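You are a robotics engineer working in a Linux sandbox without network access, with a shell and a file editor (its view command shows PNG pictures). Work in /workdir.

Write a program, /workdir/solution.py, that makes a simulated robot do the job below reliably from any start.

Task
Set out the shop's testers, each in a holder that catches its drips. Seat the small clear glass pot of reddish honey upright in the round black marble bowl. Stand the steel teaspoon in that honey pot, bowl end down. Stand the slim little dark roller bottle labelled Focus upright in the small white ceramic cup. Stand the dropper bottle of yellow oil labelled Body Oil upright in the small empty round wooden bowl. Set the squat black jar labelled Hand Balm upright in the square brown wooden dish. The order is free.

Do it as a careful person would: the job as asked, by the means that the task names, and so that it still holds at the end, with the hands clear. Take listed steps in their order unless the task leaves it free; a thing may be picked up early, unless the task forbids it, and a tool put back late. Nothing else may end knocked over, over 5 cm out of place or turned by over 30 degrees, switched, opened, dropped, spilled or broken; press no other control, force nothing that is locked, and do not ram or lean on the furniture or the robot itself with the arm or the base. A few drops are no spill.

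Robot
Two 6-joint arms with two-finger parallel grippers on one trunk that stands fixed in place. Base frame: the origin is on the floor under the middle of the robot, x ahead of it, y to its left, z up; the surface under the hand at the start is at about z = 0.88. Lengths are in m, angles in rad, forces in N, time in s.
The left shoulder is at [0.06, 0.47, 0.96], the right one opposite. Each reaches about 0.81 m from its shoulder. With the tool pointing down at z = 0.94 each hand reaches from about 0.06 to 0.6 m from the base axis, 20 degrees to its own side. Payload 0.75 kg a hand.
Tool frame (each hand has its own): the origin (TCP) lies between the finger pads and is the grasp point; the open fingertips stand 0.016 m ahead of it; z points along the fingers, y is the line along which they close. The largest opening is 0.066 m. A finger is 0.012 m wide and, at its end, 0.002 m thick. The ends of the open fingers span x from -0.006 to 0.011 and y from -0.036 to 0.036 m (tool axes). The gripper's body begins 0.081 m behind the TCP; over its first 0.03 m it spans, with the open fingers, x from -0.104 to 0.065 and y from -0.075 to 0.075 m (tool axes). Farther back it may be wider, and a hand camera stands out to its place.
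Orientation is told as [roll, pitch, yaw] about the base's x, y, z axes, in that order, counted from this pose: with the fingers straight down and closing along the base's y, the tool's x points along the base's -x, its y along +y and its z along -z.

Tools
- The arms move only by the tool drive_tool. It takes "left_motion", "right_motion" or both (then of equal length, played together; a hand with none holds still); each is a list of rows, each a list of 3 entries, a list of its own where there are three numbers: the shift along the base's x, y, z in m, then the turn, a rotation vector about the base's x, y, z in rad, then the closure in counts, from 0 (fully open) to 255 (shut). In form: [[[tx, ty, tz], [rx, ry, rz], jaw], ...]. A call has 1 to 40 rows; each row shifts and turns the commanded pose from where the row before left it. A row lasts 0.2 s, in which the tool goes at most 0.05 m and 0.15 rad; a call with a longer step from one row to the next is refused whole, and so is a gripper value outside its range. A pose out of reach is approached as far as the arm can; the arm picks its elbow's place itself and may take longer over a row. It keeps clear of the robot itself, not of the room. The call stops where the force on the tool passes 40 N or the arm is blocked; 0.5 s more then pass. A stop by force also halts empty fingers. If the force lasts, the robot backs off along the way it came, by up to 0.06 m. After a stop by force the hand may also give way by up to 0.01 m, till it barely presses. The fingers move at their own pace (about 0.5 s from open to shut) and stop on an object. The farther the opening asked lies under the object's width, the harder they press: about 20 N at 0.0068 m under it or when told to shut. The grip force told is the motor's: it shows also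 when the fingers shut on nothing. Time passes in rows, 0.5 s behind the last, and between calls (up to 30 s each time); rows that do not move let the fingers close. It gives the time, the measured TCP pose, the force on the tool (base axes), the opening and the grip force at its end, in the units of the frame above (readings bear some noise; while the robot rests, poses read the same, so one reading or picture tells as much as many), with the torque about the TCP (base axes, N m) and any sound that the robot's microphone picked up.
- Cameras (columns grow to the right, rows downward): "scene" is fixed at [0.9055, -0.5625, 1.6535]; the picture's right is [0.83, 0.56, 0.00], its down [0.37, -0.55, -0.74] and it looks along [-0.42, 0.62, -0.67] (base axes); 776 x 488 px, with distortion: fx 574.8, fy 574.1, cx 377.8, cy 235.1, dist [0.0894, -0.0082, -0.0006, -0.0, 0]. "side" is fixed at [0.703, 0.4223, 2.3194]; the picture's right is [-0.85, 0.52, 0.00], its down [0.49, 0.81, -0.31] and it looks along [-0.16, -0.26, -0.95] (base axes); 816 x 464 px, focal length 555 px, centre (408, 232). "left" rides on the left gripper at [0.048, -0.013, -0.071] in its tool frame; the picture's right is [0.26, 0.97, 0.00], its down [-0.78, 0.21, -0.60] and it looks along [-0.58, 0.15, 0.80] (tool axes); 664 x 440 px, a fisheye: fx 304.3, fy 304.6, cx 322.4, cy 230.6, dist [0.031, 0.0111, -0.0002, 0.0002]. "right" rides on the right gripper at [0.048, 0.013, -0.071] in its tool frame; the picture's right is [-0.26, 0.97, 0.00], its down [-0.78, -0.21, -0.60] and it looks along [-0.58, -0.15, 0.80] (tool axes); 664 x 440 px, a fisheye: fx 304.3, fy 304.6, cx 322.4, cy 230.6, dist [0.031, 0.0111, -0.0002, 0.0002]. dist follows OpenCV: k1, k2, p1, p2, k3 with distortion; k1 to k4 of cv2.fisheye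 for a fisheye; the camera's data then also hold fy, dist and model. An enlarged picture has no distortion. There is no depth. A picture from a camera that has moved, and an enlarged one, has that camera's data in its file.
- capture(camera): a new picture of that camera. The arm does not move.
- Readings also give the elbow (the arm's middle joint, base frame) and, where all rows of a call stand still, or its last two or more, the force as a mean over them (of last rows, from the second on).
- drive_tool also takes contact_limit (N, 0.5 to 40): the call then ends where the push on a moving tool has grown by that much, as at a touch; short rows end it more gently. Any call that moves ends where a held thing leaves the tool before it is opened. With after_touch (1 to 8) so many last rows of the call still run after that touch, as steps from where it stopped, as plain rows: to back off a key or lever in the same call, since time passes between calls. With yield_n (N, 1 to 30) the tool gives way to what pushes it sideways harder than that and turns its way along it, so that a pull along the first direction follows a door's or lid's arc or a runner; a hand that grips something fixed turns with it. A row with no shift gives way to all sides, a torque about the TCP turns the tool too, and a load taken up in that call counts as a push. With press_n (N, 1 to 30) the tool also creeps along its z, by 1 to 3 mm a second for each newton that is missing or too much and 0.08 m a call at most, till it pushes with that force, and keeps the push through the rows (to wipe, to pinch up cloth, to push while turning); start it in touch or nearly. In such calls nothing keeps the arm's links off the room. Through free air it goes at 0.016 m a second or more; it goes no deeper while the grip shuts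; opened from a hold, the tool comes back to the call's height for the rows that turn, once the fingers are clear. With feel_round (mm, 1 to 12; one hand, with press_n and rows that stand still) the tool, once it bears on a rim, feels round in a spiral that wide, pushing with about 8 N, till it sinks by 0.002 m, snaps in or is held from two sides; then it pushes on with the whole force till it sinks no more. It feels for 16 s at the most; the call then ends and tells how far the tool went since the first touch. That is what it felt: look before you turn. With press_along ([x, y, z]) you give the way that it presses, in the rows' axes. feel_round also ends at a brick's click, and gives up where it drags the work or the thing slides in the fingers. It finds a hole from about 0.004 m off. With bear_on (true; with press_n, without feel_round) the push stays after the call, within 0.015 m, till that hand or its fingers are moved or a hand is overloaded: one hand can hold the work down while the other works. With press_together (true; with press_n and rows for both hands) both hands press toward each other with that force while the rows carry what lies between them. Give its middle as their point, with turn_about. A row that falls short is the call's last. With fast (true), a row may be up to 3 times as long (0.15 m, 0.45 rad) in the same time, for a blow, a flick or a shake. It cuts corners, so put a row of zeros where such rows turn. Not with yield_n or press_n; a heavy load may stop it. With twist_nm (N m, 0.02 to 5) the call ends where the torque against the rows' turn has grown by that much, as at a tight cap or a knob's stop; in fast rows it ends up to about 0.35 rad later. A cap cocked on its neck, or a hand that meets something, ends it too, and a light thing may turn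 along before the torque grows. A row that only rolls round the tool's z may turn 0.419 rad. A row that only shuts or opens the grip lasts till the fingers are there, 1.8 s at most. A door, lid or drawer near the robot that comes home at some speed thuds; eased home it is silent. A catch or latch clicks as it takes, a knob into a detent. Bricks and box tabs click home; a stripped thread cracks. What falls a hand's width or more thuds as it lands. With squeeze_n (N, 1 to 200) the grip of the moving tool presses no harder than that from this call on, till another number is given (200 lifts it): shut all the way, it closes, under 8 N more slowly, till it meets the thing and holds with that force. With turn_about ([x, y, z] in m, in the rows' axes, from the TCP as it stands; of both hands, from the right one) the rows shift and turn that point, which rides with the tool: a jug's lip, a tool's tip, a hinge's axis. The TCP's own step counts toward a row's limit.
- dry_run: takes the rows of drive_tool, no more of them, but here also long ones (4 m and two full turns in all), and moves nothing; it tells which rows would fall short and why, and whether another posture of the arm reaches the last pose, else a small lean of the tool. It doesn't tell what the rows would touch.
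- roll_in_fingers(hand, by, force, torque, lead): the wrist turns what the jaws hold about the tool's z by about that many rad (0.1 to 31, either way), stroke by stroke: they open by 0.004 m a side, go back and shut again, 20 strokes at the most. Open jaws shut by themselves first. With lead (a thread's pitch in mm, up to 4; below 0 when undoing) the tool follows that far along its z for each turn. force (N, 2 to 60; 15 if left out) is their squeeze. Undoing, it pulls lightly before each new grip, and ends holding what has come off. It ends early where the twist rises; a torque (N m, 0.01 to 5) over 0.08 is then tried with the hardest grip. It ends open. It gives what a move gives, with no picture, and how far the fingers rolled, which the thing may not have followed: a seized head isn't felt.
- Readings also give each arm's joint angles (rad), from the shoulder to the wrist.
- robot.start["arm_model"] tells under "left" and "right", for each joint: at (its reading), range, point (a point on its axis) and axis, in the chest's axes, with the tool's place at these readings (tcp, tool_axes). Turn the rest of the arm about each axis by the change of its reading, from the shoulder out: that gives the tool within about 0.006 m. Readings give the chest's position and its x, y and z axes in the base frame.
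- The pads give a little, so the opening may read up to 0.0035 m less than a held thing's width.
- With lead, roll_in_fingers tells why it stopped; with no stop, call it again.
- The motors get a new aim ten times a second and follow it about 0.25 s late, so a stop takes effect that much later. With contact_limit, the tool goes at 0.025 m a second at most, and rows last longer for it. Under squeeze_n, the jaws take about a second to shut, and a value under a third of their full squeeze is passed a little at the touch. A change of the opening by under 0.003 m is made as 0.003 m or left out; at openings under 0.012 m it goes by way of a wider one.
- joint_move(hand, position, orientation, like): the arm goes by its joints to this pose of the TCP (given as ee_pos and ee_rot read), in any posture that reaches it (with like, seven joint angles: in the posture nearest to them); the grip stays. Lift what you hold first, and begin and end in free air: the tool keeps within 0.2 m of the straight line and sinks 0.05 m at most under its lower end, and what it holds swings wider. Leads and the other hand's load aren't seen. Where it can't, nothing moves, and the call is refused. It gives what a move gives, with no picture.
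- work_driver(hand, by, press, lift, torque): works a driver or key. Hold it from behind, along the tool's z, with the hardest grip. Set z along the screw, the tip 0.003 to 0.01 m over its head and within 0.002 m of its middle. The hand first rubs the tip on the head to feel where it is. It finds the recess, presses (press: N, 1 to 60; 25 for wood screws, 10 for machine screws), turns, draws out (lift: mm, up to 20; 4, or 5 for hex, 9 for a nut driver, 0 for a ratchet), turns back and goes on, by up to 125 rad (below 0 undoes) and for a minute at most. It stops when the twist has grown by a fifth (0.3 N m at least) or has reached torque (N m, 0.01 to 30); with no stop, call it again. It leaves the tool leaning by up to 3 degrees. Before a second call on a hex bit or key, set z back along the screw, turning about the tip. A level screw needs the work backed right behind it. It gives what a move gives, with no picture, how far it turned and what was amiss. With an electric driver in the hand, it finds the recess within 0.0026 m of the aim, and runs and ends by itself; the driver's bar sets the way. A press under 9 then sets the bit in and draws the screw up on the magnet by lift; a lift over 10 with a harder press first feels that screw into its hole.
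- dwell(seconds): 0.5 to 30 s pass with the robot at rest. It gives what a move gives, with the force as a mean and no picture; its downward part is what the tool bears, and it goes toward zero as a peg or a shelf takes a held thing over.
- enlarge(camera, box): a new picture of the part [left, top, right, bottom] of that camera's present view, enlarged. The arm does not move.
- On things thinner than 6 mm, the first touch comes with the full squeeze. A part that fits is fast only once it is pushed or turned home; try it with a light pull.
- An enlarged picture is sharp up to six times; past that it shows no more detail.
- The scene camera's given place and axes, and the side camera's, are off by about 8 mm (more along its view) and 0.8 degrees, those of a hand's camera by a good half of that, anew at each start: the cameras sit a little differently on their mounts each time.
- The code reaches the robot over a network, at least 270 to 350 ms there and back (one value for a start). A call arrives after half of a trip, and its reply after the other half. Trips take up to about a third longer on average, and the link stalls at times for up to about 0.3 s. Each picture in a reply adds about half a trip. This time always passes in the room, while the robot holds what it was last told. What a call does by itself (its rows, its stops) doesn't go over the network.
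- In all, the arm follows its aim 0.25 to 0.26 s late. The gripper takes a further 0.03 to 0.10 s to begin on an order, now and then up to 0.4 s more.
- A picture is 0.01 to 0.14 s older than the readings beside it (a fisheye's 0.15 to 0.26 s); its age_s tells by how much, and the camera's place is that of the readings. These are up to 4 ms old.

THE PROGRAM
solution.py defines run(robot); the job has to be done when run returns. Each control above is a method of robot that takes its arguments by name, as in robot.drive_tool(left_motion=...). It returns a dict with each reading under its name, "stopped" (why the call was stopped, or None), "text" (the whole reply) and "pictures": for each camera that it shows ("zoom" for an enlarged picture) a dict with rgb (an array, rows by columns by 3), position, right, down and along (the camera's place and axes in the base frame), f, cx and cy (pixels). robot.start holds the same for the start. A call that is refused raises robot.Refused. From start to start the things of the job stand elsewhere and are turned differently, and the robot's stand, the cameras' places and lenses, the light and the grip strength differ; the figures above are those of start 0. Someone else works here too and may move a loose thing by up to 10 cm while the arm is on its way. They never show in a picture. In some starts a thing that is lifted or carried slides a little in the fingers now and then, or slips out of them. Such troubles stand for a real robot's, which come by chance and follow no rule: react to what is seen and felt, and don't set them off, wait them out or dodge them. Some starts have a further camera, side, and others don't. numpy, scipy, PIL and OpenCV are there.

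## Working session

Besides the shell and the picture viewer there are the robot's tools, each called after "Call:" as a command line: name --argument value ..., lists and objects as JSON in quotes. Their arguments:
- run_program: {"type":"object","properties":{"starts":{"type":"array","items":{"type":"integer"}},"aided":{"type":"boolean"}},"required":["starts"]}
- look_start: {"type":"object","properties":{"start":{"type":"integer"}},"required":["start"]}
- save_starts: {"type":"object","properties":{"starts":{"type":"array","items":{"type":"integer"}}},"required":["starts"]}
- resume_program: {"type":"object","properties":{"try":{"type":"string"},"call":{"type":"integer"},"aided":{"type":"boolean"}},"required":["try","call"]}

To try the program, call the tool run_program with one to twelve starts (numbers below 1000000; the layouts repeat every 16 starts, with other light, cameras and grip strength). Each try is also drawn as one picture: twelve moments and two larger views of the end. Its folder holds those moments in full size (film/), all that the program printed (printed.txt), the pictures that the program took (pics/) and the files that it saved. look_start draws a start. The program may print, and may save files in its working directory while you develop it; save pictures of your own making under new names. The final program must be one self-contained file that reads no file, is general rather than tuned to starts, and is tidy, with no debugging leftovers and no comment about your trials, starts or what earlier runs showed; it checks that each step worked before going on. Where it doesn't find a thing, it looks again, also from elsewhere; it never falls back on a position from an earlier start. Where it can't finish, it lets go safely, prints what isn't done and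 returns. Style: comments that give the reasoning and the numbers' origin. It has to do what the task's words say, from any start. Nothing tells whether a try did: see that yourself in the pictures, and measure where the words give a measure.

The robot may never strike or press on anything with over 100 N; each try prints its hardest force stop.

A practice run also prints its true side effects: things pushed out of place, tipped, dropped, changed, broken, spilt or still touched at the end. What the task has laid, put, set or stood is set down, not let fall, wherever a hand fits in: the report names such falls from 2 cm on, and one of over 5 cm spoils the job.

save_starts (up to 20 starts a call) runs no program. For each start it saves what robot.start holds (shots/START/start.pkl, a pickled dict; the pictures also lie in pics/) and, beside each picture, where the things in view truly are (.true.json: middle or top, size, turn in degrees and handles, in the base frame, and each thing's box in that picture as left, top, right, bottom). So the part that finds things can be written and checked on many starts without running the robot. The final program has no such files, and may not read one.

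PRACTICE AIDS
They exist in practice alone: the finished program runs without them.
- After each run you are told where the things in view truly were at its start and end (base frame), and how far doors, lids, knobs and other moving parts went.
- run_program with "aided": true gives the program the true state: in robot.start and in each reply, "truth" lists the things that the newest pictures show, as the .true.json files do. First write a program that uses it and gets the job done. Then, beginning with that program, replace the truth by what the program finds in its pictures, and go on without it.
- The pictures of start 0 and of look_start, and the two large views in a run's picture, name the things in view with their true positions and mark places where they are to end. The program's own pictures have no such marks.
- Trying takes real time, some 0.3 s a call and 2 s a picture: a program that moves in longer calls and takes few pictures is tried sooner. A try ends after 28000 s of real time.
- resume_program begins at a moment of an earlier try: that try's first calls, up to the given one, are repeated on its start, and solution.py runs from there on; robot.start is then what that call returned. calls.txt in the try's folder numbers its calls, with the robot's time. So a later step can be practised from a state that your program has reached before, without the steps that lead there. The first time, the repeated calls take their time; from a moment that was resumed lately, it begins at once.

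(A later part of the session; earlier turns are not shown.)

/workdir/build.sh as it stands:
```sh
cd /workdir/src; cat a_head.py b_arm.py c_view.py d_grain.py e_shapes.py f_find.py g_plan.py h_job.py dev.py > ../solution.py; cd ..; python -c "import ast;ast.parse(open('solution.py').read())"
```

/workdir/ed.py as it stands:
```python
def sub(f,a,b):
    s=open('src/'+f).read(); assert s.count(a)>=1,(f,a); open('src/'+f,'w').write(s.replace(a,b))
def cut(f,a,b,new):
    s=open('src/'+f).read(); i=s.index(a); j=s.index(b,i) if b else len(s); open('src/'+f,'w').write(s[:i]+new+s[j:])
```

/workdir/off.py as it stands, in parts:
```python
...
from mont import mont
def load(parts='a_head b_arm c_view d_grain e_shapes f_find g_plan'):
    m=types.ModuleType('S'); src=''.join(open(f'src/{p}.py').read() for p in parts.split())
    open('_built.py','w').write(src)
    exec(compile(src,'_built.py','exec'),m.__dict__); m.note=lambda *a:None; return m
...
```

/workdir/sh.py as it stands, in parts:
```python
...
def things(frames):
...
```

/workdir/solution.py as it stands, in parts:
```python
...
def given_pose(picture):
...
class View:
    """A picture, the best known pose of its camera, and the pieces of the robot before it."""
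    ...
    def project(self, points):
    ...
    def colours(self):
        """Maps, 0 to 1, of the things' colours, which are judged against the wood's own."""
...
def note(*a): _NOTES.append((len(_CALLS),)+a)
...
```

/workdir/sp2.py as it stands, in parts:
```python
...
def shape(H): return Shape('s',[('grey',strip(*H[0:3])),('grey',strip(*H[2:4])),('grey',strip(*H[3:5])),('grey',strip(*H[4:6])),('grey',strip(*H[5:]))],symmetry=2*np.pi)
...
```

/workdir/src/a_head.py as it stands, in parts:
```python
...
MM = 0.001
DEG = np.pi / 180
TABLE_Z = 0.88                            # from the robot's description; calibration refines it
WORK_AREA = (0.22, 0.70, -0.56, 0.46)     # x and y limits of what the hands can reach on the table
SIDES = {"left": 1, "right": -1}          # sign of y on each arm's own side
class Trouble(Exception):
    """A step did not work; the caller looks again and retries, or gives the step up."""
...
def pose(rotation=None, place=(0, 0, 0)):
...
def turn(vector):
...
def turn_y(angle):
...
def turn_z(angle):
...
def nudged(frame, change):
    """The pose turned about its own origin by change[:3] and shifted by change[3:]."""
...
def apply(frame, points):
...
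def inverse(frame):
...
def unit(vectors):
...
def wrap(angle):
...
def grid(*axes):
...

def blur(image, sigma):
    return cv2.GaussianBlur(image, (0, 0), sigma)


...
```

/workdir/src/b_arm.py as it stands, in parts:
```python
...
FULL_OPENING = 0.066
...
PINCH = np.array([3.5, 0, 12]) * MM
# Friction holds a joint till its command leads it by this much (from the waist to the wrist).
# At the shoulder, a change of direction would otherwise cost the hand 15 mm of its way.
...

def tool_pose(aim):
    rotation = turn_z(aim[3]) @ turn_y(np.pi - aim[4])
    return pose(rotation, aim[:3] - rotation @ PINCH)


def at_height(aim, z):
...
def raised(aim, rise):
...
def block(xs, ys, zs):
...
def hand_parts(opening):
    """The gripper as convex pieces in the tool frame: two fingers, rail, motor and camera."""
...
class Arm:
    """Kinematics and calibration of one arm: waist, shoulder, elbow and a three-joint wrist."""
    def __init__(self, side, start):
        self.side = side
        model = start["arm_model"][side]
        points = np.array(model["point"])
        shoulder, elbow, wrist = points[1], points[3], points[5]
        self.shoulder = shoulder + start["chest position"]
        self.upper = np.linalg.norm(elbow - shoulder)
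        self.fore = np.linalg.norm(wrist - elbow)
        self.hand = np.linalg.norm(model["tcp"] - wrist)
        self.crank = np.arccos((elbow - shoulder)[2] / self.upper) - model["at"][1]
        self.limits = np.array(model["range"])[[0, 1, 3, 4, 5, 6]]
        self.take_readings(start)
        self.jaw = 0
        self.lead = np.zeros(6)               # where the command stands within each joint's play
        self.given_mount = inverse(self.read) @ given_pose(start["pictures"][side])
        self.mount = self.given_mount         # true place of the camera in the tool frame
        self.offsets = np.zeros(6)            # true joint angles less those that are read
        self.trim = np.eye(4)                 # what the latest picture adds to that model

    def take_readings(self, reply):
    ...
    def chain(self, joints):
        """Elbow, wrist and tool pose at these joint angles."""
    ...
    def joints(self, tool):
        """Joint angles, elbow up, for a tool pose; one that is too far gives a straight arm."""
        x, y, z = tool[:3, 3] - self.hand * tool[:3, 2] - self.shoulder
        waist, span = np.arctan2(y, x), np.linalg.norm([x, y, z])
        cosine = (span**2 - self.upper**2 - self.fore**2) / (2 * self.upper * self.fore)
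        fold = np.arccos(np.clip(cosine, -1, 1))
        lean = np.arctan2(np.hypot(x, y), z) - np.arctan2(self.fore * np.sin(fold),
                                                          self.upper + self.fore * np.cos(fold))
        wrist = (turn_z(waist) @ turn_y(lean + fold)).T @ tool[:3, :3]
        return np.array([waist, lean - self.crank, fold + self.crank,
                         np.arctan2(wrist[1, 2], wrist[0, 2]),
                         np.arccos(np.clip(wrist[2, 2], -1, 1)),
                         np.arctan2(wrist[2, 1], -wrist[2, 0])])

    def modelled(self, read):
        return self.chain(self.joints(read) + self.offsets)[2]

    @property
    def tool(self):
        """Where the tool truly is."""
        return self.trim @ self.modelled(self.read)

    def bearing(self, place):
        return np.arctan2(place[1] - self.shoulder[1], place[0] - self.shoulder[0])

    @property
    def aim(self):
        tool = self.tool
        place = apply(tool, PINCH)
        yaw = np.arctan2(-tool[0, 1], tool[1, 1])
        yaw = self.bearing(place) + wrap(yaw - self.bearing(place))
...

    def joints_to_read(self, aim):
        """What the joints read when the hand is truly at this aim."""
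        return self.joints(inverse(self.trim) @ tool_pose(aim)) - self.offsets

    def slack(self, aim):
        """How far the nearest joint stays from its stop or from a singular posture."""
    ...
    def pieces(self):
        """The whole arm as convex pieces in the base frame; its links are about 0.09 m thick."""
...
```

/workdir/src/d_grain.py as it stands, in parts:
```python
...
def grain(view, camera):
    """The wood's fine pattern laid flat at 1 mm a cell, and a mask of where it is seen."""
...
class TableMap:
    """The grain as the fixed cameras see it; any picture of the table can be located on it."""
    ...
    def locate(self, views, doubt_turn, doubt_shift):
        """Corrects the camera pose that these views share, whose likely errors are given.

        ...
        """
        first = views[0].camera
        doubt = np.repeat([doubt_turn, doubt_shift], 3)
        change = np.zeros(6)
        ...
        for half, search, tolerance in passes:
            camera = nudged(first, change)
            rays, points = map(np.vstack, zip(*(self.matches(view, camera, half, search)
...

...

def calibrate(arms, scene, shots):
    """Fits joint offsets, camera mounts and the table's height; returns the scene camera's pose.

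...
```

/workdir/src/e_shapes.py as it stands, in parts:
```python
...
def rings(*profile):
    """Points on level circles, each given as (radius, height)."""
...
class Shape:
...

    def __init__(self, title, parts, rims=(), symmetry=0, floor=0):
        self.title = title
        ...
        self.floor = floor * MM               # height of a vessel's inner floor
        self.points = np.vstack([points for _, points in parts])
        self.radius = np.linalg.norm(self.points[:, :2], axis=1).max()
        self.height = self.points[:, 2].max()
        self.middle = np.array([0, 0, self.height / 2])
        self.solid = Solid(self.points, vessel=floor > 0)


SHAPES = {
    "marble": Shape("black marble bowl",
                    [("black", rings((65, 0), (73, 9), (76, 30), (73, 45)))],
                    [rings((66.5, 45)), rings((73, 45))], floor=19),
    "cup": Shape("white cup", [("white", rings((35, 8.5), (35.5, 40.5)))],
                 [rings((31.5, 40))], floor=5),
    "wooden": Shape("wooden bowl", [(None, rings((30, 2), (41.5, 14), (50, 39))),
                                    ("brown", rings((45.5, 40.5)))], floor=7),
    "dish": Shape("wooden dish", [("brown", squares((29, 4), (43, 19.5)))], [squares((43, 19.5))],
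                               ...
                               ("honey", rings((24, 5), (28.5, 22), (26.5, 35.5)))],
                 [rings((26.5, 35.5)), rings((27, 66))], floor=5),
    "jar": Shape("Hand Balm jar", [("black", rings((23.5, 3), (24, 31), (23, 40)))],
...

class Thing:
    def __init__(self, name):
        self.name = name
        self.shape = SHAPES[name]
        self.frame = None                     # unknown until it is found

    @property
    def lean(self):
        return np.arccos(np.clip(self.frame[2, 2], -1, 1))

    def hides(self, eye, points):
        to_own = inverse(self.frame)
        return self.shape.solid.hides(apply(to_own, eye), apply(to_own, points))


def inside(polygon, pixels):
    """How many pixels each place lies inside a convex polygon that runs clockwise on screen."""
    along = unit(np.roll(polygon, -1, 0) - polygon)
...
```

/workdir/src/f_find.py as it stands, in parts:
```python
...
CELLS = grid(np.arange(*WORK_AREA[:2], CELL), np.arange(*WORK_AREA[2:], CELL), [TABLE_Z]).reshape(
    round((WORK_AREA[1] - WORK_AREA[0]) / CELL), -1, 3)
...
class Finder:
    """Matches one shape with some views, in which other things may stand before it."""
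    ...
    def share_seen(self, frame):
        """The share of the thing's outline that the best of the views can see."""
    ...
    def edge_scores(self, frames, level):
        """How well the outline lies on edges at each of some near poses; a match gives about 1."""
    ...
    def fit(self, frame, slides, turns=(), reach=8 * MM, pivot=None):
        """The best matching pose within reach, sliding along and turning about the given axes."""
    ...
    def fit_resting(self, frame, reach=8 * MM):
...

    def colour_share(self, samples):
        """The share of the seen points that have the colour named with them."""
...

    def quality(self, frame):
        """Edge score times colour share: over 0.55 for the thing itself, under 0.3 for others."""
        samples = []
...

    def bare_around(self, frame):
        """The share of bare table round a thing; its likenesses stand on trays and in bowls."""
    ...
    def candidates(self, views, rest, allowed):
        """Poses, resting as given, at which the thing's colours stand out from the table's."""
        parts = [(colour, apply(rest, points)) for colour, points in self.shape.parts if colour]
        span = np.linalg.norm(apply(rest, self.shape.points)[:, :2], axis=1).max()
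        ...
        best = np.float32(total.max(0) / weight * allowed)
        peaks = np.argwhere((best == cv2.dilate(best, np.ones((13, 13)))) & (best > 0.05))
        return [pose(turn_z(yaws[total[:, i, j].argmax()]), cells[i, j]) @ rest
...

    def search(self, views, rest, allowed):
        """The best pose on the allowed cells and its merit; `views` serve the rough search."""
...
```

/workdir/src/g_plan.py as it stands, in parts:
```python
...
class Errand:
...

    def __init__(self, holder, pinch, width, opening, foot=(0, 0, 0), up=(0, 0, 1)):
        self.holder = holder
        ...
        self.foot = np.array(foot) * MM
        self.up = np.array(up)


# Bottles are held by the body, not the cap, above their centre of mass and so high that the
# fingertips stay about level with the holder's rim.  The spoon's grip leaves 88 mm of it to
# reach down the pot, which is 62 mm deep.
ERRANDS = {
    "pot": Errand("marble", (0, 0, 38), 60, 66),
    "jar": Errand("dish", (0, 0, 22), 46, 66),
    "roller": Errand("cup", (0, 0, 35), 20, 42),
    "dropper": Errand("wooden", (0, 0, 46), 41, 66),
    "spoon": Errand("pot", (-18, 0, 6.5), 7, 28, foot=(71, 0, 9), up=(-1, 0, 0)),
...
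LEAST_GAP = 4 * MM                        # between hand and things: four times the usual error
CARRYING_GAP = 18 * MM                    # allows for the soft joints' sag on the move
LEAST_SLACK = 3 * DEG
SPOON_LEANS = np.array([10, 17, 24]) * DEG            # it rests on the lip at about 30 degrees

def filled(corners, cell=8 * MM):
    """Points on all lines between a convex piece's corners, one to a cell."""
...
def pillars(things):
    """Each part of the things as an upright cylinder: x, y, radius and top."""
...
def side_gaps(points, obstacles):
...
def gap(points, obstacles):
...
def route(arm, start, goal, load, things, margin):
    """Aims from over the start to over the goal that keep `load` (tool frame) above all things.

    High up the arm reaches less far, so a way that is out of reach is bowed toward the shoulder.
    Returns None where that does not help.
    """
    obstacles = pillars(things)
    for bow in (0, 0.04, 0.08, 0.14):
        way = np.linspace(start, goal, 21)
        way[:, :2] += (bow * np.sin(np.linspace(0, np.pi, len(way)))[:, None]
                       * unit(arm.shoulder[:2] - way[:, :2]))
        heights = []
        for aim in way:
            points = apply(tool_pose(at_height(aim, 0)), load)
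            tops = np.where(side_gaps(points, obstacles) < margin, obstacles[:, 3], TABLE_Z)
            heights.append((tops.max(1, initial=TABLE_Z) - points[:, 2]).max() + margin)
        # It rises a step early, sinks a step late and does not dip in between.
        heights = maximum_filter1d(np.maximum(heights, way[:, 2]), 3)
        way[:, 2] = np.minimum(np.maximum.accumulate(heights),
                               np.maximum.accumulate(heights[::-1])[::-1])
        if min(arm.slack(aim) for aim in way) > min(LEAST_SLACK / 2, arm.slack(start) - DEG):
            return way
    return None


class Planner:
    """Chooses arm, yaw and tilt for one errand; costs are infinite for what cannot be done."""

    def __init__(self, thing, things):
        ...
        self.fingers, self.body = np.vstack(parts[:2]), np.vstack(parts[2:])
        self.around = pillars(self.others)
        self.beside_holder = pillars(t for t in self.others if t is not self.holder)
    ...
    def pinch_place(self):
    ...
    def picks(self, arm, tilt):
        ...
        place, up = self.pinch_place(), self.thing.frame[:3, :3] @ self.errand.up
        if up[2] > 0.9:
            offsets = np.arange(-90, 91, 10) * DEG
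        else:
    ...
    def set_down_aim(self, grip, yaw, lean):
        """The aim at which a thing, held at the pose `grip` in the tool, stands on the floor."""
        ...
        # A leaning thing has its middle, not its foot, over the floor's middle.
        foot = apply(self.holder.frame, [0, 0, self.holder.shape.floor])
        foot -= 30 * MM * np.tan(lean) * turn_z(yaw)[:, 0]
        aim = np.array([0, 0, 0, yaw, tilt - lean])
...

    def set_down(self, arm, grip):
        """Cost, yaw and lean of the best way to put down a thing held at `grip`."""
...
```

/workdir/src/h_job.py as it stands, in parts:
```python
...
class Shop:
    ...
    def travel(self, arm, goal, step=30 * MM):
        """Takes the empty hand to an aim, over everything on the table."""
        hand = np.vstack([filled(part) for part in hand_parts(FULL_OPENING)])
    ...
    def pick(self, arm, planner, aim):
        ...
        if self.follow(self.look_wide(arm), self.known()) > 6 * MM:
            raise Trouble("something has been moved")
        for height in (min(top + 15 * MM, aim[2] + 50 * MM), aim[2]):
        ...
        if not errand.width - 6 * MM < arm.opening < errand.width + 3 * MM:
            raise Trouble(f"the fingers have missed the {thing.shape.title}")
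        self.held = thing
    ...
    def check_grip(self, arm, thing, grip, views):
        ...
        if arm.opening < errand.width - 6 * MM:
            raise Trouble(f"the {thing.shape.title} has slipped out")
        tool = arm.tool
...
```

```bash
cd /workdir && cp -r src src_v1 && python - <<'E'
from ed import *
# ---- arm
cut('b_arm.py','# Friction holds a joint','def tool_pose','''# The joints are soft and have friction (waist to wrist, measured with the wrist 0.4 m out).  Each
# rests SAG beyond its command, and moves only once the command leads it by PLAY more.  At the
# shoulder, a change of direction would otherwise cost the hand 15 mm of its way.
SAG = np.array([0, 1.28, 0.2, 0, 0, 0]) * DEG
PLAY = np.array([0.1, 0.88, 0.38, 0.1, 0.2, 0.1]) * DEG


''')
sub('b_arm.py',"self.lead = np.zeros(6)               # where the command stands within each joint's play","self.strain = np.zeros(6)             # where the command stands in each play, -1 to 1")
sub('b_arm.py','"""Joint angles, elbow up, for a tool pose; one that is too far gives a straight arm."""','"""Joint angles, elbow up, for a tool pose; one too far gives a nearly straight arm."""')
sub('b_arm.py',"np.clip(cosine, -1, 1))\n        lean","np.clip(cosine, -1, np.cos(8 * DEG)))\n        lean")
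cut('b_arm.py','    def modelled(self','    def modelled(self','''    def command(self, joints, strain):
        """The commanded pose that holds the joints at these readings."""
        reach = np.linalg.norm((self.chain(joints)[1] - self.shoulder)[:2])
        return self.chain(joints + (strain * PLAY - SAG) * [1, reach / 0.4, 1, 1, 1, 1])[2]

''')
cut('b_arm.py','    @property\n    def aim(self)','    def joints_to_read','''    def aim_of(self, tool):
        place = apply(tool, PINCH)
        yaw = np.arctan2(-tool[0, 1], tool[1, 1])
        yaw = self.bearing(place) + wrap(yaw - self.bearing(place))
        return np.r_[place, yaw, np.arctan2(-tool[2, 0], -tool[2, 2])]

    @property
    def aim(self):
        return self.aim_of(self.tool)

''')
# ---- shapes
cut('e_shapes.py','class Thing:','    def hides(self, eye','''class Thing:
    def __init__(self, name):
        self.name = name
        self.shape = SHAPES[name]
        self.frame = None                     # its last known pose
        self.lost = True                      # it is not seen there
        self.seated = False                   # it is in its holder

    @property
    def points(self):
        return apply(self.frame, self.shape.points)

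    @property
    def top(self):
        return self.points[:, 2].max()

''')
sub('e_shapes.py','''        self.middle = np.array([0, 0, self.height / 2])
''','''        self.middle = np.array([0, 0, self.height / 2])
        self.lying = pose(turn_y(np.pi / 2), [-self.height / 2, 0, self.radius])
''')
# ---- finder
cut('f_find.py','    def colour_share','    def colour_share','''    def fit_held(self, frame, tool):
        """The pose of a thing that may have slid down or turned between the pads."""
        pivot = apply(inverse(frame) @ tool, PINCH)
        starts = [frame, self.fit(frame, [Z], [], 40 * MM),
                  self.fit(frame, [], [tool[:3, 1]], 50 * MM, pivot)]
        frames = [frame] + [self.fit(start, tool[:3, [0, 2]].T, [tool[:3, 1]], 8 * MM, pivot)
                            for start in starts]
        scores = np.array([self.edge_scores(each[None], 1)[0] for each in frames])
        scores[0] += 0.08                     # fitting to noise alone gains up to 0.05
        note("held scores", scores)
        return frames[scores.argmax()]

''')
sub('f_find.py','''"""Edge score times colour share: over 0.55 for the thing itself, under 0.3 for others."""''','''"""Edge score times the share of the thing that shows in its own colours."""''')
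cut('f_find.py','    def search(self',None,'''    def search(self, views, rests, allowed):
        """Merit and pose of the best match on the allowed cells; `views` serve the rough search."""
        found = [(0, None)]
        for rest in rests:
            for rough in self.candidates(views, rest, allowed):
                frame = self.fit_resting(rough, 12 * MM)
                found.append((self.quality(frame) * (0.4 + 0.6 * self.bare_around(frame)), frame))
        note("search", self.shape.title, [(round(float(m), 2), f[:2, 3].round(3)) for m, f in found[1:]])
        return max(found, key=first)

    def search_leaning(self, holder, errand):
        """Quality and pose of the best match with the foot on a holder's floor, over its rim."""
        radius, _, height = holder.shape.mouth
        half, upright = errand.width / 2, turn(np.cross(errand.up, Z) * np.pi / 2)
        rough = []
        for lean in np.arange(30, 61, 5) * DEG:
            foot_z = holder.shape.floor + half * np.sin(lean)
            foot = [radius - half / np.cos(lean) - (height - foot_z) * np.tan(lean), 0, foot_z]
            leaning = pose(turn_y(lean) @ upright, foot) @ pose(place=-errand.foot)
            for azimuth in np.arange(0, 360, 8) * DEG if foot[0] > -1.5 * radius else []:
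                frame = holder.frame @ pose(turn_z(azimuth)) @ leaning
                rough.append((self.edge_scores(frame[None], 0)[0], frame))
        found = []
        for _, frame in sorted(rough, key=first)[-6:]:
            axis = frame[:3, :3] @ errand.up
            hinge = unit(np.cross(Z, axis))
            frame = self.fit(frame, [axis, np.cross(hinge, axis)], [Z, hinge], 6 * MM, errand.foot)
            found.append((self.quality(frame), frame))
        return max(found, key=first)


''')
sub('f_find.py','peaks = np.argwhere','peaks = np.argwhere')
sub('e_shapes.py','def __init__(self, title, parts, rims=(), symmetry=0, floor=0):','def __init__(self, title, parts, rims=(), symmetry=0, floor=0, mouth=(0, 0)):')
sub('e_shapes.py','''        self.points = np.vstack([points for _, points in parts])''','''        self.mouth = np.array(mouth) * MM     # inner radius and height of its rim
        self.points = np.vstack([points for _, points in parts])''')
sub('f_find.py','radius, _, height = holder.shape.mouth','radius, height = holder.shape.mouth')
sub('e_shapes.py','[rings((31.5, 40))], floor=5)','[rings((31.5, 40))], floor=5, mouth=(31.5, 40))')
sub('e_shapes.py','''rings((45.5, 40.5)))], floor=7)''','''rings((45.5, 40.5)))], floor=7, mouth=(45.5, 40.5))''')
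sub('e_shapes.py','rings((27, 66))], floor=5)','rings((27, 66))], floor=5, mouth=(27, 66))')
sub('a_head.py','def blur(image','''def first(entry):
    return entry[0]


def blur(image''')
sub('d_grain.py','first = views[0].camera','guess = views[0].camera')
sub('d_grain.py','nudged(first,','nudged(guess,')
# ---- planner
sub('g_plan.py',"# it rests on the lip at about 30 degrees","# short of resting on the pot's lip")
cut('g_plan.py','    High up the arm reaches','class Planner','''    High up the arm reaches less far, so a way that is out of reach is bowed toward the shoulder.
    Returns by how much the best way falls short, 0 if the arm can follow it, and that way.
    """
    obstacles, ways = pillars(things), []
    enough = min(LEAST_SLACK / 2, arm.slack(start) - DEG)
    for bow in (0, 0.04, 0.08, 0.14):
        way = np.linspace(start, goal, 21)
        way[:, :2] += (bow * np.sin(np.linspace(0, np.pi, len(way)))[:, None]
                       * unit(arm.shoulder[:2] - way[:, :2]))
        heights = []
        for aim in way:
            points = apply(tool_pose(at_height(aim, 0)), load)
            tops = np.where(side_gaps(points, obstacles) < margin, obstacles[:, 3], TABLE_Z)
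            heights.append((tops.max(1, initial=TABLE_Z) - points[:, 2]).max() + margin)
        # It rises a step early, sinks a step late and does not dip in between.
        heights = maximum_filter1d(np.maximum(heights, way[:, 2]), 3)
        way[:, 2] = np.minimum(np.maximum.accumulate(heights),
                               np.maximum.accumulate(heights[::-1])[::-1])
        ways.append((sum(max(enough - arm.slack(aim), 0) for aim in way), way))
        if ways[-1][0] == 0:
            break
    return min(ways, key=first)


''')
cut('g_plan.py','    def set_down(self',None,'''    def set_down_cost(self, arm, grip, yaw, lean):
        aim = self.set_down_aim(grip, yaw, lean)
        top = apply(tool_pose(aim) @ grip, self.thing.shape.points)[:, 2].max()
        rise = max(self.holder.shape.height - self.holder.shape.floor, top - aim[2]) + CARRYING_GAP
        return self.cost(arm, aim, rise, self.beside_holder)

    def set_down(self, arm, grip):
        """Cost, yaw and lean of the best way to put down a thing held at `grip`."""
        yaws = arm.bearing(self.holder.frame[:3, 3]) + np.arange(-165, 166, 15) * DEG
        return min((self.set_down_cost(arm, grip, yaw, lean), yaw, lean) for yaw in yaws
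                   for lean in (SPOON_LEANS if self.thing.name == "spoon" else [0]))

    def load(self, grip):
        return np.vstack([self.fingers, self.body, apply(grip, self.outer)])

    def carrying_route(self, arm, start, goal, grip):
        return route(arm, start, goal, self.load(grip), self.others, CARRYING_GAP)

    def carrying_cost(self, arm, start):
        grip = inverse(tool_pose(start)) @ self.thing.frame
        cost, yaw, lean = self.set_down(arm, grip)
        if cost == np.inf:
            return cost
        shortfall, way = self.carrying_route(arm, start, self.set_down_aim(grip, yaw, lean), grip)
        # A low way is the safer one.
        return np.inf if shortfall else cost + 15 * (way[:, 2].max() - start[2])

    def best(self, arms):
        """Cost, arm and picking aim of the best way to run the errand."""
        options = [(np.inf, None, None)]
        standing = self.errand.upright(self.thing)
        # The fingers may come close to the holder of a thing that is taken out of it again.
        for_fingers = self.beside_holder if self.thing.seated else self.around
        rise = self.thing.top + 40 * MM - self.pinch_place()[2]
        for arm in arms:
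            for tilt in np.arange(10, 56, 5) * DEG if standing else np.arange(-35, 46, 5) * DEG:
                picks = [(self.cost(arm, aim, rise, for_fingers), aim)
                         for aim in self.picks(arm, tilt)]
                for cost, aim in sorted(picks, key=first)[:2]:
                    if cost < np.inf:
                        # At 30 degrees the hand hides least of a standing thing.
                        cost += self.carrying_cost(arm, aim) + 2 * standing * abs(tilt - 30 * DEG)
                        options.append((cost, arm, aim))
        return min(options, key=first)

    def spare_aim(self, arm, frame, grip):
        """The aim that gives the held thing this pose on the table, or the nearest free one."""
        aim = arm.aim_of(frame @ inverse(grip))
        load = apply(tool_pose(aim), self.load(grip))
        steps = np.arange(-8, 9) * 15 * MM
        for shift in sorted(grid(steps, steps, [0]), key=np.linalg.norm):
            spare = np.r_[aim[:3] + shift, aim[3:]]
            if (gap(load + shift, self.around) > LEAST_GAP / 2 and arm.slack(spare) > 0
                    and spare[0] > min(aim[0], WORK_AREA[0] + 40 * MM) - MM):
                return spare
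        return aim


''')
sub('g_plan.py','''        self.around = pillars(self.others)''','''        self.outer = filled(thing.shape.points[::3])
        self.around = pillars(self.others)''')
sub('g_plan.py','''        if up[2] > 0.9:
            offsets''','''        if self.errand.upright(self.thing):
            offsets''')
sub('g_plan.py','''        self.up = np.array(up)
''','''        self.up = np.array(up)

    def upright(self, thing):
        return thing.frame[2, :3] @ self.up > np.cos(15 * DEG)
''')
sub('g_plan.py','def __init__(self, holder, pinch, width, opening, foot=(0, 0, 0), up=(0, 0, 1)):','def __init__(self, holder, pinch, width, opening, foot=(0, 0, 0), up=(0, 0, 1)):')
E
cat > src/h_rig.py <<'E'
# ---------------------------------------------------------------------------------------------
# Moving and looking
# ---------------------------------------------------------------------------------------------

# Aims of the left arm for looking over the table: x, y, z, yaw from its bearing, tilt.  They are
# over 0.17 m up, which clears the tallest tester, and move every joint.  The right arm's are
# mirrored.
SURVEY_AIMS = np.array([(0.33, 0.33, 1.10, -0.5, 0), (0.36, 0.10, 1.11, 0.9, 0),
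                        (0.42, 0.06, 1.06, 0, 0.6), (0.45, 0.20, 1.06, 1.9, 0),
                        (0.36, 0.20, 1.05, -0.7, 0.4)])
PARKING_AIM = np.array([0.12, 0.20, 1.10, 0, 0])      # off the table, out of the other arm's way


def own_aim(arm, listed):
    aim = listed * [1, SIDES[arm.side], 1, SIDES[arm.side], 1]
    aim[3] += arm.bearing(aim)
    return aim


class Rig:
    """The robot's arms and cameras."""

    def __init__(self, robot):
        self.robot = robot
        self.arms = [Arm(side, robot.start) for side in SIDES]
        self.fixed = {name: View(picture, given_pose(picture))
                      for name, picture in robot.start["pictures"].items() if name not in SIDES}
        self.map = None

    def send(self, arm, rows):
        for index in range(0, len(rows), 40):
            try:
                reply = self.robot.drive_tool(**{arm.side + "_motion": rows[index:index + 40]})
            except self.robot.Refused as refusal:
                raise Trouble(f"a move was refused: {refusal}") from refusal
            for each in self.arms:
                each.take_readings(reply)
            if reply["stopped"]:
                raise Trouble(f"the {arm.side} hand was stopped: {reply['stopped']}")

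    def set_jaws(self, arm, opening, step=FULL_OPENING):
        """Changes the opening by `step` a row, and waits till the fingers are there."""
        count = int(abs(opening - arm.opening) / step) + 1
        jaws = [int(np.clip(round(255 * (1 - width / FULL_OPENING)), 0, 255))
                for width in np.linspace(arm.opening, opening, count + 1)[1:]]
        arm.jaw = jaws[-1]
        self.send(arm, [[[0, 0, 0], [0, 0, 0], jaw] for jaw in jaws + [arm.jaw] * 2])

    def drive(self, arm, way, step):
        """Moves the hand through some aims, in rows of at most `step`.

        The rows are counted from where the hand is, so each call makes up for what the last fell
        short.  Before a joint turns back, its command first crosses the play.
        """
        start = joints = arm.joints(arm.read)
        strain = arm.strain
        commands = [arm.command(joints, strain)]
        for aim in way:
            wanted = arm.joints_to_read(aim)
            needed = np.where(np.abs(wanted - joints) > 0.1 * DEG, np.sign(wanted - joints), strain)
            if np.abs((needed - strain) * PLAY).max() > 0.3 * DEG:
                commands.append(arm.command(joints, needed))
            joints, strain = wanted, needed
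            commands.append(arm.command(joints, strain))
        rows = []
        for last, command in zip(commands, commands[1:]):
            shift = command[:3, 3] - last[:3, 3]
            spin = Rotation.from_matrix(command[:3, :3] @ last[:3, :3].T).as_rotvec()
            count = int(max(np.linalg.norm(shift), np.linalg.norm(spin) / 4) / step) + 1
            rows += [[(shift / count).tolist(), (spin / count).tolist(), arm.jaw]] * count
        self.send(arm, rows + [[[0, 0, 0], [0, 0, 0], arm.jaw]])
        reached = arm.joints(arm.read)
        stuck = np.abs(reached - start) < 0.1 * DEG
        arm.strain = np.clip(strain + stuck * (joints - reached) / PLAY, -1, 1)
        note("drive", arm.side, way[-1], arm.aim)

    def follow(self, arm, way, step):
        """Follows a route in parts, so that errors do not add up; its first aim is the rise."""
        for part in np.split(way, range(1, len(way), 7)):
            self.drive(arm, part, step)

    def glide(self, arm, goal, stride=15 * MM, tolerance=1.2 * MM):
        """Goes straight to an aim, slowly and in short calls."""
        count = int(np.linalg.norm(goal[:3] - arm.aim[:3]) / stride) + 1
        for aim in np.linspace(arm.aim, goal, count + 1)[1:]:
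            self.drive(arm, [aim], 8 * MM)
        for _ in range(3):
            # The height matters least, and a small change of it is the hardest to make.
            if np.linalg.norm((goal - arm.aim)[:3] * [1, 1, 0.4]) < tolerance:
                break
            self.drive(arm, [goal], 8 * MM)

    def touch_down(self, arm, aim):
        """Lowers the hand by 2 mm a step till what it holds bears on something, near this aim.

        The force readings drown in friction, but the soft arm shows a touch by staying behind its
        command.  Friction alone can hold it for some 6 mm, so an early stop has to last longer.
        """
        behind = 0
        while (behind < (4 if arm.aim[2] < aim[2] + 2 * MM else 10) * MM
               and arm.aim[2] > aim[2] - 8 * MM):
            wanted = arm.aim[2] - 2 * MM
            self.drive(arm, [at_height(aim, wanted)], 8 * MM)
            behind = max(behind + arm.aim[2] - wanted, 0)
            note("sink", arm.aim[2] - aim[2], behind)

    def fly(self, arm, listed):
        """Goes straight from one aim high over the table to another."""
        self.drive(arm, np.linspace(arm.aim, own_aim(arm, listed), 8)[1:], 30 * MM)

    def capture(self, arm):
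        return self.robot.capture(camera=arm.side)["pictures"][arm.side]

    def overflight(self, rise):
        """Each hand's pictures from the survey aims; the arms begin and end parked."""
        pictures = []
        for arm in self.arms:
            for listed in SURVEY_AIMS:
                self.fly(arm, raised(listed, rise))
                pictures.append((arm, self.capture(arm)))
            self.fly(arm, PARKING_AIM)
        return pictures

    def zoom(self, name, points):
        """A fixed camera's enlarged view of some points, in a list; none if it cannot see them."""
        whole = self.fixed[name]
        pixels = np.clip(whole.project(points), 0, whole.size)
        box = np.r_[pixels.min(0), pixels.max(0)].astype(int)
        if (box[2:] - box[:2]).min() < 24:
            return []
        picture = self.robot.enlarge(camera=name, box=box.tolist())["pictures"]["zoom"]
        return [View(picture, whole.camera, [piece for arm in self.arms for piece in arm.pieces()])]

    def zooms(self, points):
        return [view for name in self.fixed for view in self.zoom(name, points)]

    def tiles(self, name):
        """The work area in three enlarged views."""
        edges = np.linspace(*WORK_AREA[2:], 4)
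        return [view for ys in zip(edges, edges[1:])
                for view in self.zoom(name, grid(WORK_AREA[:2], ys, [TABLE_Z]))]

    def placed(self, arm, picture):
        """A hand camera's view, placed by the arm's model and then by the table's grain."""
        tool = arm.trim @ arm.modelled(given_pose(picture) @ inverse(arm.given_mount))
        view = View(picture, tool @ arm.mount,
                    [apply(tool, finger) for finger in hand_parts(arm.opening)[:2]])
        ok = self.map.locate([view], 0.25 * DEG, 1.5 * MM)
        note("trim", ok and len(ok[0]), apply(view.camera @ inverse(arm.mount), PINCH) - apply(tool, PINCH))
        return view

    def hand_view(self, arm):
        """A fresh view from the hand, which also tells where the hand truly is."""
        picture = self.capture(arm)
        arm.read = given_pose(picture) @ inverse(arm.given_mount)
        view = self.placed(arm, picture)
        arm.trim = view.camera @ inverse(arm.modelled(arm.read) @ arm.mount)
        return view

    def calibrate(self):
        """Calibrates arms and cameras on the table's grain; returns the hands' views of it."""
        for arm in self.arms:
            self.fly(arm, PARKING_AIM)
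        tiles = self.tiles("scene")
        self.map = TableMap(tiles)
        pictures, shots = [], []
        for rise in (0, 25 * MM, 50 * MM):
            for arm, picture in self.overflight(rise):
                pictures.append((arm, picture))
                view = View(picture, given_pose(picture))
                if matches := self.map.locate([view], 3 * DEG, 10 * MM):
                    shots.append((arm, view, *matches))
            if all(sum(shot[0] is arm for shot in shots) >= 3 for arm in self.arms):
                break
        else:
            raise Trouble("the hand cameras cannot make out the table")
        note("shots", len(shots))
        scene = fit_calibration(self.arms, self.fixed["scene"].camera, shots)
        for view in [self.fixed["scene"], *tiles]:
            view.camera = scene
        self.map = TableMap(tiles)
        if "side" in self.fixed:
            above = self.tiles("side")
            if above and self.map.locate(above, 0.8 * DEG, 8 * MM):
                self.fixed["side"].camera = above[0].camera
                self.map = TableMap(tiles + above)
            else:
                del self.fixed["side"]
        note("calibration", [(a.offsets, a.mount, a.trim) for a in self.arms], {n: v.camera for n, v in self.fixed.items()}, self.map.pattern.astype(np.float16), self.map.mask.astype(bool))
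        return [self.placed(arm, picture) for arm, picture in pictures]


E
sed -i 's/^def calibrate(arms/def fit_calibration(arms/' src/d_grain.py
cat > src/i_stock.py <<'E'
# ---------------------------------------------------------------------------------------------
# Keeping track of the things
# ---------------------------------------------------------------------------------------------

# Levels of a match's quality.  Bare table gives under GONE.  Glass in a dark bowl gives little
# more than FAINT.  Likenesses stay under FOUND, and a thing that has shifted a little under CLEAR.
GONE, FAINT, FOUND, CLEAR = 0.06, 0.15, 0.4, 0.8
MOVED = 10 * MM                           # twice the error for a half hidden thing


class Stock:
    def __init__(self):
        self.things = {name: Thing(name) for name in SHAPES}

    def known(self, but=None):
        return [t for t in self.things.values() if t.frame is not None and t is not but]

    def lost(self):
        return [thing for thing in self.things.values() if thing.lost]

    def finder(self, thing, views):
        return Finder(thing.shape, views, self.known(thing))

    def is_set(self, name):
        """Whether a tester is seen in its holder: the spoon leaning, the others upright."""
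        thing = self.things[name]
        return thing.seated and not thing.lost and (name == "spoon" or ERRANDS[name].upright(thing))

    def open_table(self, thing):
        """The cells that do not lie well inside a vessel."""
        vessels = pillars(t for t in self.known(thing) if t.shape.floor and not t.lost)
        gaps = side_gaps(CELLS.reshape(-1, 3), vessels).min(1, initial=1)
        return gaps.reshape(CELLS.shape[:2]) > -15 * MM

    def move(self, thing, frame):
        """Gives a thing a new pose; tells whether it has been moved, with what stands in it."""
        shift = frame[:3, 3] - thing.frame[:3, 3]
        moved = np.linalg.norm(shift) > MOVED
        thing.frame = frame
        for name, errand in ERRANDS.items():
            content = self.things[name]
            if moved and content.seated and errand.holder == thing.name:
                self.move(content, pose(place=shift) @ content.frame)
        return moved

    def update(self, views, things):
        """Measures things at rest again; tells whether any of them has been moved."""
        moved = False
        note("look", [(v.picture, v.camera, [s.points for s in v.robot]) for v in views], {t.name: t.frame for t in self.known()})
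        for thing in things:
            finder = self.finder(thing, views)
            if finder.share_seen(thing.frame) < 0.5:
                note("follow", thing.name, finder.share_seen(thing.frame))
                continue
            frame = finder.fit_resting(thing.frame, 6 * MM)
            quality = finder.quality(frame)
            note("follow", thing.name, finder.share_seen(thing.frame), quality, frame[:3, 3] - thing.frame[:3, 3])
            if quality < (FAINT if thing.seated else CLEAR):
                # Someone may have moved it by up to 0.1 m.
                near = np.linalg.norm(CELLS[..., :2] - thing.frame[:2, 3], axis=-1) < 0.13
                merit, elsewhere = finder.search(views, [np.eye(4)], near & self.open_table(thing))
                if merit > max(FOUND, quality + 0.1):
                    note("searched", thing.name, merit, elsewhere)
                    quality, frame, thing.seated = merit, elsewhere, False
            thing.lost = quality < (FOUND if thing.lost else GONE)
            if quality > FAINT and not thing.lost:
                moved |= self.move(thing, frame)
        return moved

    def find(self, thing, views, rough_views):
        """Searches the whole table for a thing; a handled one may lie, or be in its holder."""
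        finder = self.finder(thing, views)
        note("look", [(v.picture, v.camera, [s.points for s in v.robot]) for v in views], {t.name: t.frame for t in self.known()})
        rests, seated = [np.eye(4)], [(0, None)]
        if thing.handled:
            errand = ERRANDS[thing.name]
            holder = self.things[errand.holder]
            if thing.name != "spoon":
                rests.append(thing.shape.lying)
                frame = finder.fit_resting(pose(place=holder.floor_middle), 16 * MM)
                seated.append((finder.quality(frame), frame))
            if holder.shape.mouth.any():
                seated.append(finder.search_leaning(holder, errand))
        quality, frame = max(seated, key=first)
        merit, loose = (0, None)
        if quality < FOUND:
            merit, loose = finder.search(rough_views, rests, self.open_table(thing))
        note("find", thing.name, [round(float(q), 2) for q, _ in seated[1:]], round(float(merit), 2), loose if merit > FOUND else frame)
        thing.lost = merit < FOUND and quality < FAINT
        if not thing.lost:
            thing.seated = merit < FOUND
            thing.frame = frame if thing.seated else loose


E
cat > src/j_job.py <<'E'
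# ---------------------------------------------------------------------------------------------
# The job
# ---------------------------------------------------------------------------------------------

CRUISING_Z = TABLE_Z + 0.145              # over the tallest tester standing in its holder
DESCENT = 30 * MM                         # the most that a hand sinks between two looks
SHUT = 2 * MM                             # the opening under which the jaws are empty
TRIES = 5                                 # for each tester


class Job:
    def __init__(self, robot):
        self.rig = Rig(robot)
        self.stock = Stock()
        self.tries = dict.fromkeys(ERRANDS, 0)
        self.held = None                      # the thing in the hand
        self.arm = None                       # the arm that holds it
        self.grip = None                      # its pose in the tool frame
        self.origin = None                    # its pose before it was lifted

    # ----- getting about and looking

    def travel(self, arm, goal):
        """Takes the empty hand to an aim, over everything on the table."""
        hand = np.vstack([filled(part) for part in hand_parts(FULL_OPENING)])
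        _, way = route(arm, arm.aim, goal, hand, self.stock.known(), 25 * MM)
        self.rig.follow(arm, way, 30 * MM)

    def park(self, arms):
        for arm in arms:
            aim = own_aim(arm, PARKING_AIM)
            if np.linalg.norm(aim[:3] - arm.aim[:3]) > 40 * MM:
                self.travel(arm, aim)

    def close_views(self, thing):
        return self.rig.zooms(thing.frame[:3, 3] + block((-80, 80), (-80, 80), (0, 130)))

    def survey(self, hand_views=()):
        """Looks at everything with the arms out of the way, and searches for what is missing."""
        self.park(self.rig.arms)
        tiles = [view for name in self.rig.fixed for view in self.rig.tiles(name)]
        views = [*tiles, *hand_views]
        self.stock.update(views, [thing for thing in self.stock.known() if not thing.lost])
        for thing in self.stock.lost():
            holder = self.stock.things[ERRANDS[thing.name].holder] if thing.handled else None
            self.stock.find(thing, views + (self.close_views(holder) if holder else []), tiles)
        if self.stock.lost():
            # The hands look from elsewhere, high enough to clear the spoon standing in the pot.
            views = tiles + [self.rig.placed(*shot) for shot in self.rig.overflight(30 * MM)]
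            for thing in self.stock.lost():
                self.stock.find(thing, views, views)

    def watch(self, arm):
        """Measures the hand, its load and all other things; tells whether one has been moved."""
        around = block((-110, 110), (-110, 110), (0, 60))
        places = np.vstack([thing.frame[:3, 3] + around for thing in self.stock.known()])
        views = [self.rig.hand_view(arm), *self.rig.zooms(places)]
        if self.held:
            self.check_grip(views)
        return self.stock.update(views, self.stock.known(self.held))

    def check_grip(self, views):
        thing, tool = self.held, self.arm.tool
        if self.arm.opening < SHUT:
            raise Trouble(f"the {thing.shape.title} has slipped out")
        old = self.grip
        thing.frame = tool @ self.grip
        # Behind the pot's glass and honey, the spoon's outline cannot be trusted.
        pot = self.stock.things["pot"]
        if thing.name != "spoon" or gap(thing.points, pillars([pot])) > 0:
            thing.frame = self.stock.finder(thing, views).fit_held(thing.frame, tool)
            self.grip = inverse(tool) @ thing.frame
        note("in hand", thing.name, self.arm.opening, self.stock.finder(thing, views).quality(thing.frame), apply(self.grip, ERRANDS[thing.name].pinch) - apply(old, ERRANDS[thing.name].pinch), Rotation.from_matrix(self.grip[:3, :3] @ old[:3, :3].T).as_rotvec()[1], thing.frame)

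    def planner(self, thing):
        for needed in (thing, self.stock.things[ERRANDS[thing.name].holder]):
            if needed.lost:
                raise Trouble(f"the {needed.shape.title} is not to be seen")
        return Planner(thing, self.stock.things)

    # ----- the steps of an errand

    def approach(self, arm, thing, aim):
        """Lowers the open fingers round a thing, making sure on the way that nothing has moved."""
        self.rig.set_jaws(arm, ERRANDS[thing.name].opening)
        lowest = thing.top + 30 * MM
        heights = np.linspace(lowest, max(lowest, CRUISING_Z), 12)
        start = max([z for z in heights if arm.slack(at_height(aim, z)) > LEAST_SLACK] + [lowest])
        self.travel(arm, at_height(aim, start))
        for height in [*np.linspace(start, aim[2], int((start - aim[2]) / DESCENT) + 2)[1:], None]:
            if self.watch(arm):
                raise Trouble("something has been moved")
            aim = np.r_[self.planner(thing).pinch_place(), aim[3:]]
            aside = np.linalg.norm((aim - arm.aim)[:2])
            if aside > (4 if height else 2) * MM:
                self.rig.glide(arm, at_height(aim, arm.aim[2]))
            if height:
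                self.rig.glide(arm, at_height(aim, height))

    def grasp(self, arm, thing):
        errand = ERRANDS[thing.name]
        # The jaws close slowly, so that the first finger to touch does not knock the thing over.
        self.rig.set_jaws(arm, max(errand.width - 10 * MM, 0), 4 * MM)
        self.rig.set_jaws(arm, 0)
        note("gripped", thing.name, arm.opening)
        thing.handled = True
        if not max(errand.width - 6 * MM, SHUT) < arm.opening < errand.width + 3 * MM:
            self.release(arm, thing)
            raise Trouble(f"the fingers have missed the {thing.shape.title}")
        self.held, self.arm, self.grip = thing, arm, inverse(arm.tool) @ thing.frame
        self.grip[1, 3] -= apply(self.grip, errand.pinch)[1]          # the jaws centre it
        self.origin, thing.seated = arm.tool @ self.grip, False

    def lift(self, arm, thing):
        """Lifts the thing just off the table; if it slides, one try is spent on a better grip."""
        pinch = apply(self.grip, ERRANDS[thing.name].pinch)
        self.rig.glide(arm, raised(arm.aim, CARRYING_GAP), 20 * MM, 4 * MM)
        self.watch(arm)
        slide = np.linalg.norm(apply(self.grip, ERRANDS[thing.name].pinch) - pinch)
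        if slide > 8 * MM and self.tries[thing.name] == 1:
            raise Trouble(f"the {thing.shape.title} has slid in the fingers")

    def carry(self, arm, thing):
        """Takes the thing to 10 mm over its holder's floor; returns the aim to set it down at."""
        moved, stance = True, None
        for _ in range(20):
            planner = self.planner(thing)
            if moved or planner.set_down_cost(arm, self.grip, *stance) == np.inf:
                cost, *stance = planner.set_down(arm, self.grip)
                if cost == np.inf:
                    raise Trouble(f"this grip cannot set the {thing.shape.title} down")
            aim = planner.set_down_aim(self.grip, *stance)
            error = arm.aim - aim
            aside = max(np.linalg.norm(error[:2]), 70 * MM * np.abs(error[3:]).max())
            if aside > 20 * MM:
                shortfall, way = planner.carrying_route(arm, arm.aim, aim, self.grip)
                if shortfall > LEAST_SLACK:
                    raise Trouble(f"there is no way to carry the {thing.shape.title}")
                self.rig.follow(arm, way, 20 * MM)
            elif aside > 4 * MM or error[2] > 14 * MM:
                if aside > 4 * MM:
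                    self.rig.glide(arm, at_height(aim, arm.aim[2]))
                self.rig.glide(arm, raised(aim, max(error[2] - DESCENT, 10 * MM)))
            else:
                return aim
            moved = self.watch(arm)
        raise Trouble(f"the {thing.shape.title} does not come to rest over its holder")

    def set_down(self, arm, thing, aim):
        self.rig.touch_down(arm, aim)
        if arm.opening < SHUT:
            raise Trouble(f"the {thing.shape.title} has slipped out")
        thing.frame = arm.tool @ self.grip
        self.release(arm, thing)

    def release(self, arm, thing):
        """Opens the jaws slowly and takes them straight up off the thing."""
        self.rig.set_jaws(arm, ERRANDS[thing.name].opening, 4 * MM)
        self.held, thing.lost = None, True
        self.rig.glide(arm, at_height(arm.aim, thing.top + 15 * MM), tolerance=4 * MM)

    def run_errand(self, thing):
        cost, arm, aim = self.planner(thing).best(self.rig.arms)
        note("plan", thing.name, cost, arm and arm.side, aim)
        if cost == np.inf:
            raise Trouble(f"there is no way to take the {thing.shape.title}")
        self.park(other for other in self.rig.arms if other is not arm)
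        self.approach(arm, thing, aim)
        self.grasp(arm, thing)
        self.lift(arm, thing)
        self.set_down(arm, thing, self.carry(arm, thing))
        holder = self.stock.things[ERRANDS[thing.name].holder]
        views = [self.rig.hand_view(arm), *self.close_views(holder)]
        self.stock.find(thing, views, views)

    def put_back(self):
        """Empties the hand after a trouble: what it still holds is set down on the table."""
        thing, arm, origin = self.held, self.arm, self.origin
        self.rig.set_jaws(arm, 0)
        if arm.opening < SHUT:
            # It lies somewhere under the hand, which keeps clear of it on leaving.
            thing.frame = pose(place=[*arm.aim[:2], TABLE_Z])
            self.held, thing.lost = None, True
            return
        self.watch(arm)
        # Should the way back fail too, the thing is next set down where the hand is.
        self.origin = None
        aim = raised(arm.aim, TABLE_Z - thing.points[:, 2].min())
        if origin is not None:
            planner = Planner(thing, self.stock.things)
            aim = planner.spare_aim(arm, origin, self.grip)
            if np.linalg.norm((aim - arm.aim)[:2]) > 10 * MM:
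                self.rig.follow(arm, planner.carrying_route(arm, arm.aim, aim, self.grip)[1], 20 * MM)
                self.watch(arm)
                aim = planner.spare_aim(arm, origin, self.grip)
            self.rig.glide(arm, at_height(aim, min(arm.aim[2], aim[2] + 10 * MM)))
        self.set_down(arm, thing, aim)

    # ----- the whole

    def next_errand(self):
        """The open errand that has failed least.  The spoon, which stands tall, comes last."""
        names = [name for name in ERRANDS if self.tries[name] < TRIES and not self.stock.is_set(name)]
        return min(names, key=lambda name: (name == "spoon", self.tries[name]), default=None)

    def work(self):
        self.survey(self.rig.calibrate())
        sure = True
        for _ in range(len(ERRANDS) * (TRIES + 1)):
            try:
                if self.held:
                    self.put_back()
                if not sure:
                    self.survey()
                name = self.next_errand()
                if name is None:
                    return
                self.tries[name] += 1
                sure = False
                self.run_errand(self.stock.things[name])
                # The last errand, like one that has failed, is followed by a look at everything.
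                sure = self.stock.is_set(name) and self.next_errand() is not None
            except Trouble as trouble:
                print(f"Looking again: {trouble}.")
                note("trouble", str(trouble))


def run(robot):
    job = Job(robot)
    try:
        job.work()
    except Trouble as trouble:
        print(f"Giving up: {trouble}.")
    undone = [name for name in ERRANDS if not job.stock.is_set(name)]
    for name in undone:
        print(f"Not done: the {SHAPES[name].title} is not seen standing in the "
              f"{SHAPES[ERRANDS[name].holder].title}.")
    if not undone:
        print("All five testers stand in their holders.")
E
rm src/h_job.py src/z_test1.py
python - <<'E'
from ed import *
sub('e_shapes.py','''        self.seated = False                   # it is in its holder
''','''        self.seated = False                   # it is in its holder
        self.handled = False                  # a hand has touched it
''')
sub('e_shapes.py','''    def hides(self, eye, points):
        to_own''','''    @property
    def floor_middle(self):
        return apply(self.frame, [0, 0, self.shape.floor])

    def hides(self, eye, points):
        to_own''')
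sub('g_plan.py','''        foot = apply(self.holder.frame, [0, 0, self.holder.shape.floor])
        foot -= 30 * MM * np.tan(lean) * turn_z(yaw)[:, 0]''','''        foot = self.holder.floor_middle - 30 * MM * np.tan(lean) * turn_z(yaw)[:, 0]''')
sub('f_find.py','''        parts = [(colour, apply(rest, points))''','''        if not allowed.any():
            return []
        parts = [(colour, apply(rest, points))''')
E
cat build.sh; sed -i 's/h_job.py/h_rig.py src\/i_stock.py src\/j_job.py/; s/h_job,/h_rig,i_stock,j_job,/; s/h_job /h_rig i_stock j_job /' build.sh; cat build.sh
sed -i "s/f_find g_plan'/f_find g_plan h_rig i_stock j_job'/" off.py; sh build.sh; python -m pyflakes solution.py 2>&1 | head; python -c "import solution"
```

```text
cd /workdir/src; cat a_head.py b_arm.py c_view.py d_grain.py e_shapes.py f_find.py g_plan.py h_job.py dev.py > ../solution.py; cd ..; python -c "import ast;ast.parse(open('solution.py').read())"
cd /workdir/src; cat a_head.py b_arm.py c_view.py d_grain.py e_shapes.py f_find.py g_plan.py h_rig.py src/i_stock.py src/j_job.py dev.py > ../solution.py; cd ..; python -c "import ast;ast.parse(open('solution.py').read())"
python3.13: No module named pyflakescat: src/i_stock.py: No such file or directory
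cat: src/j_job.py: No such file or directory
Traceback (most recent call last):
  File "<string>", line 1, in <module>
    import solution
  File "/workdir/solution.py", line 1305, in <module>
    _run=run
         ^^^
NameError: name 'run' is not defined
```

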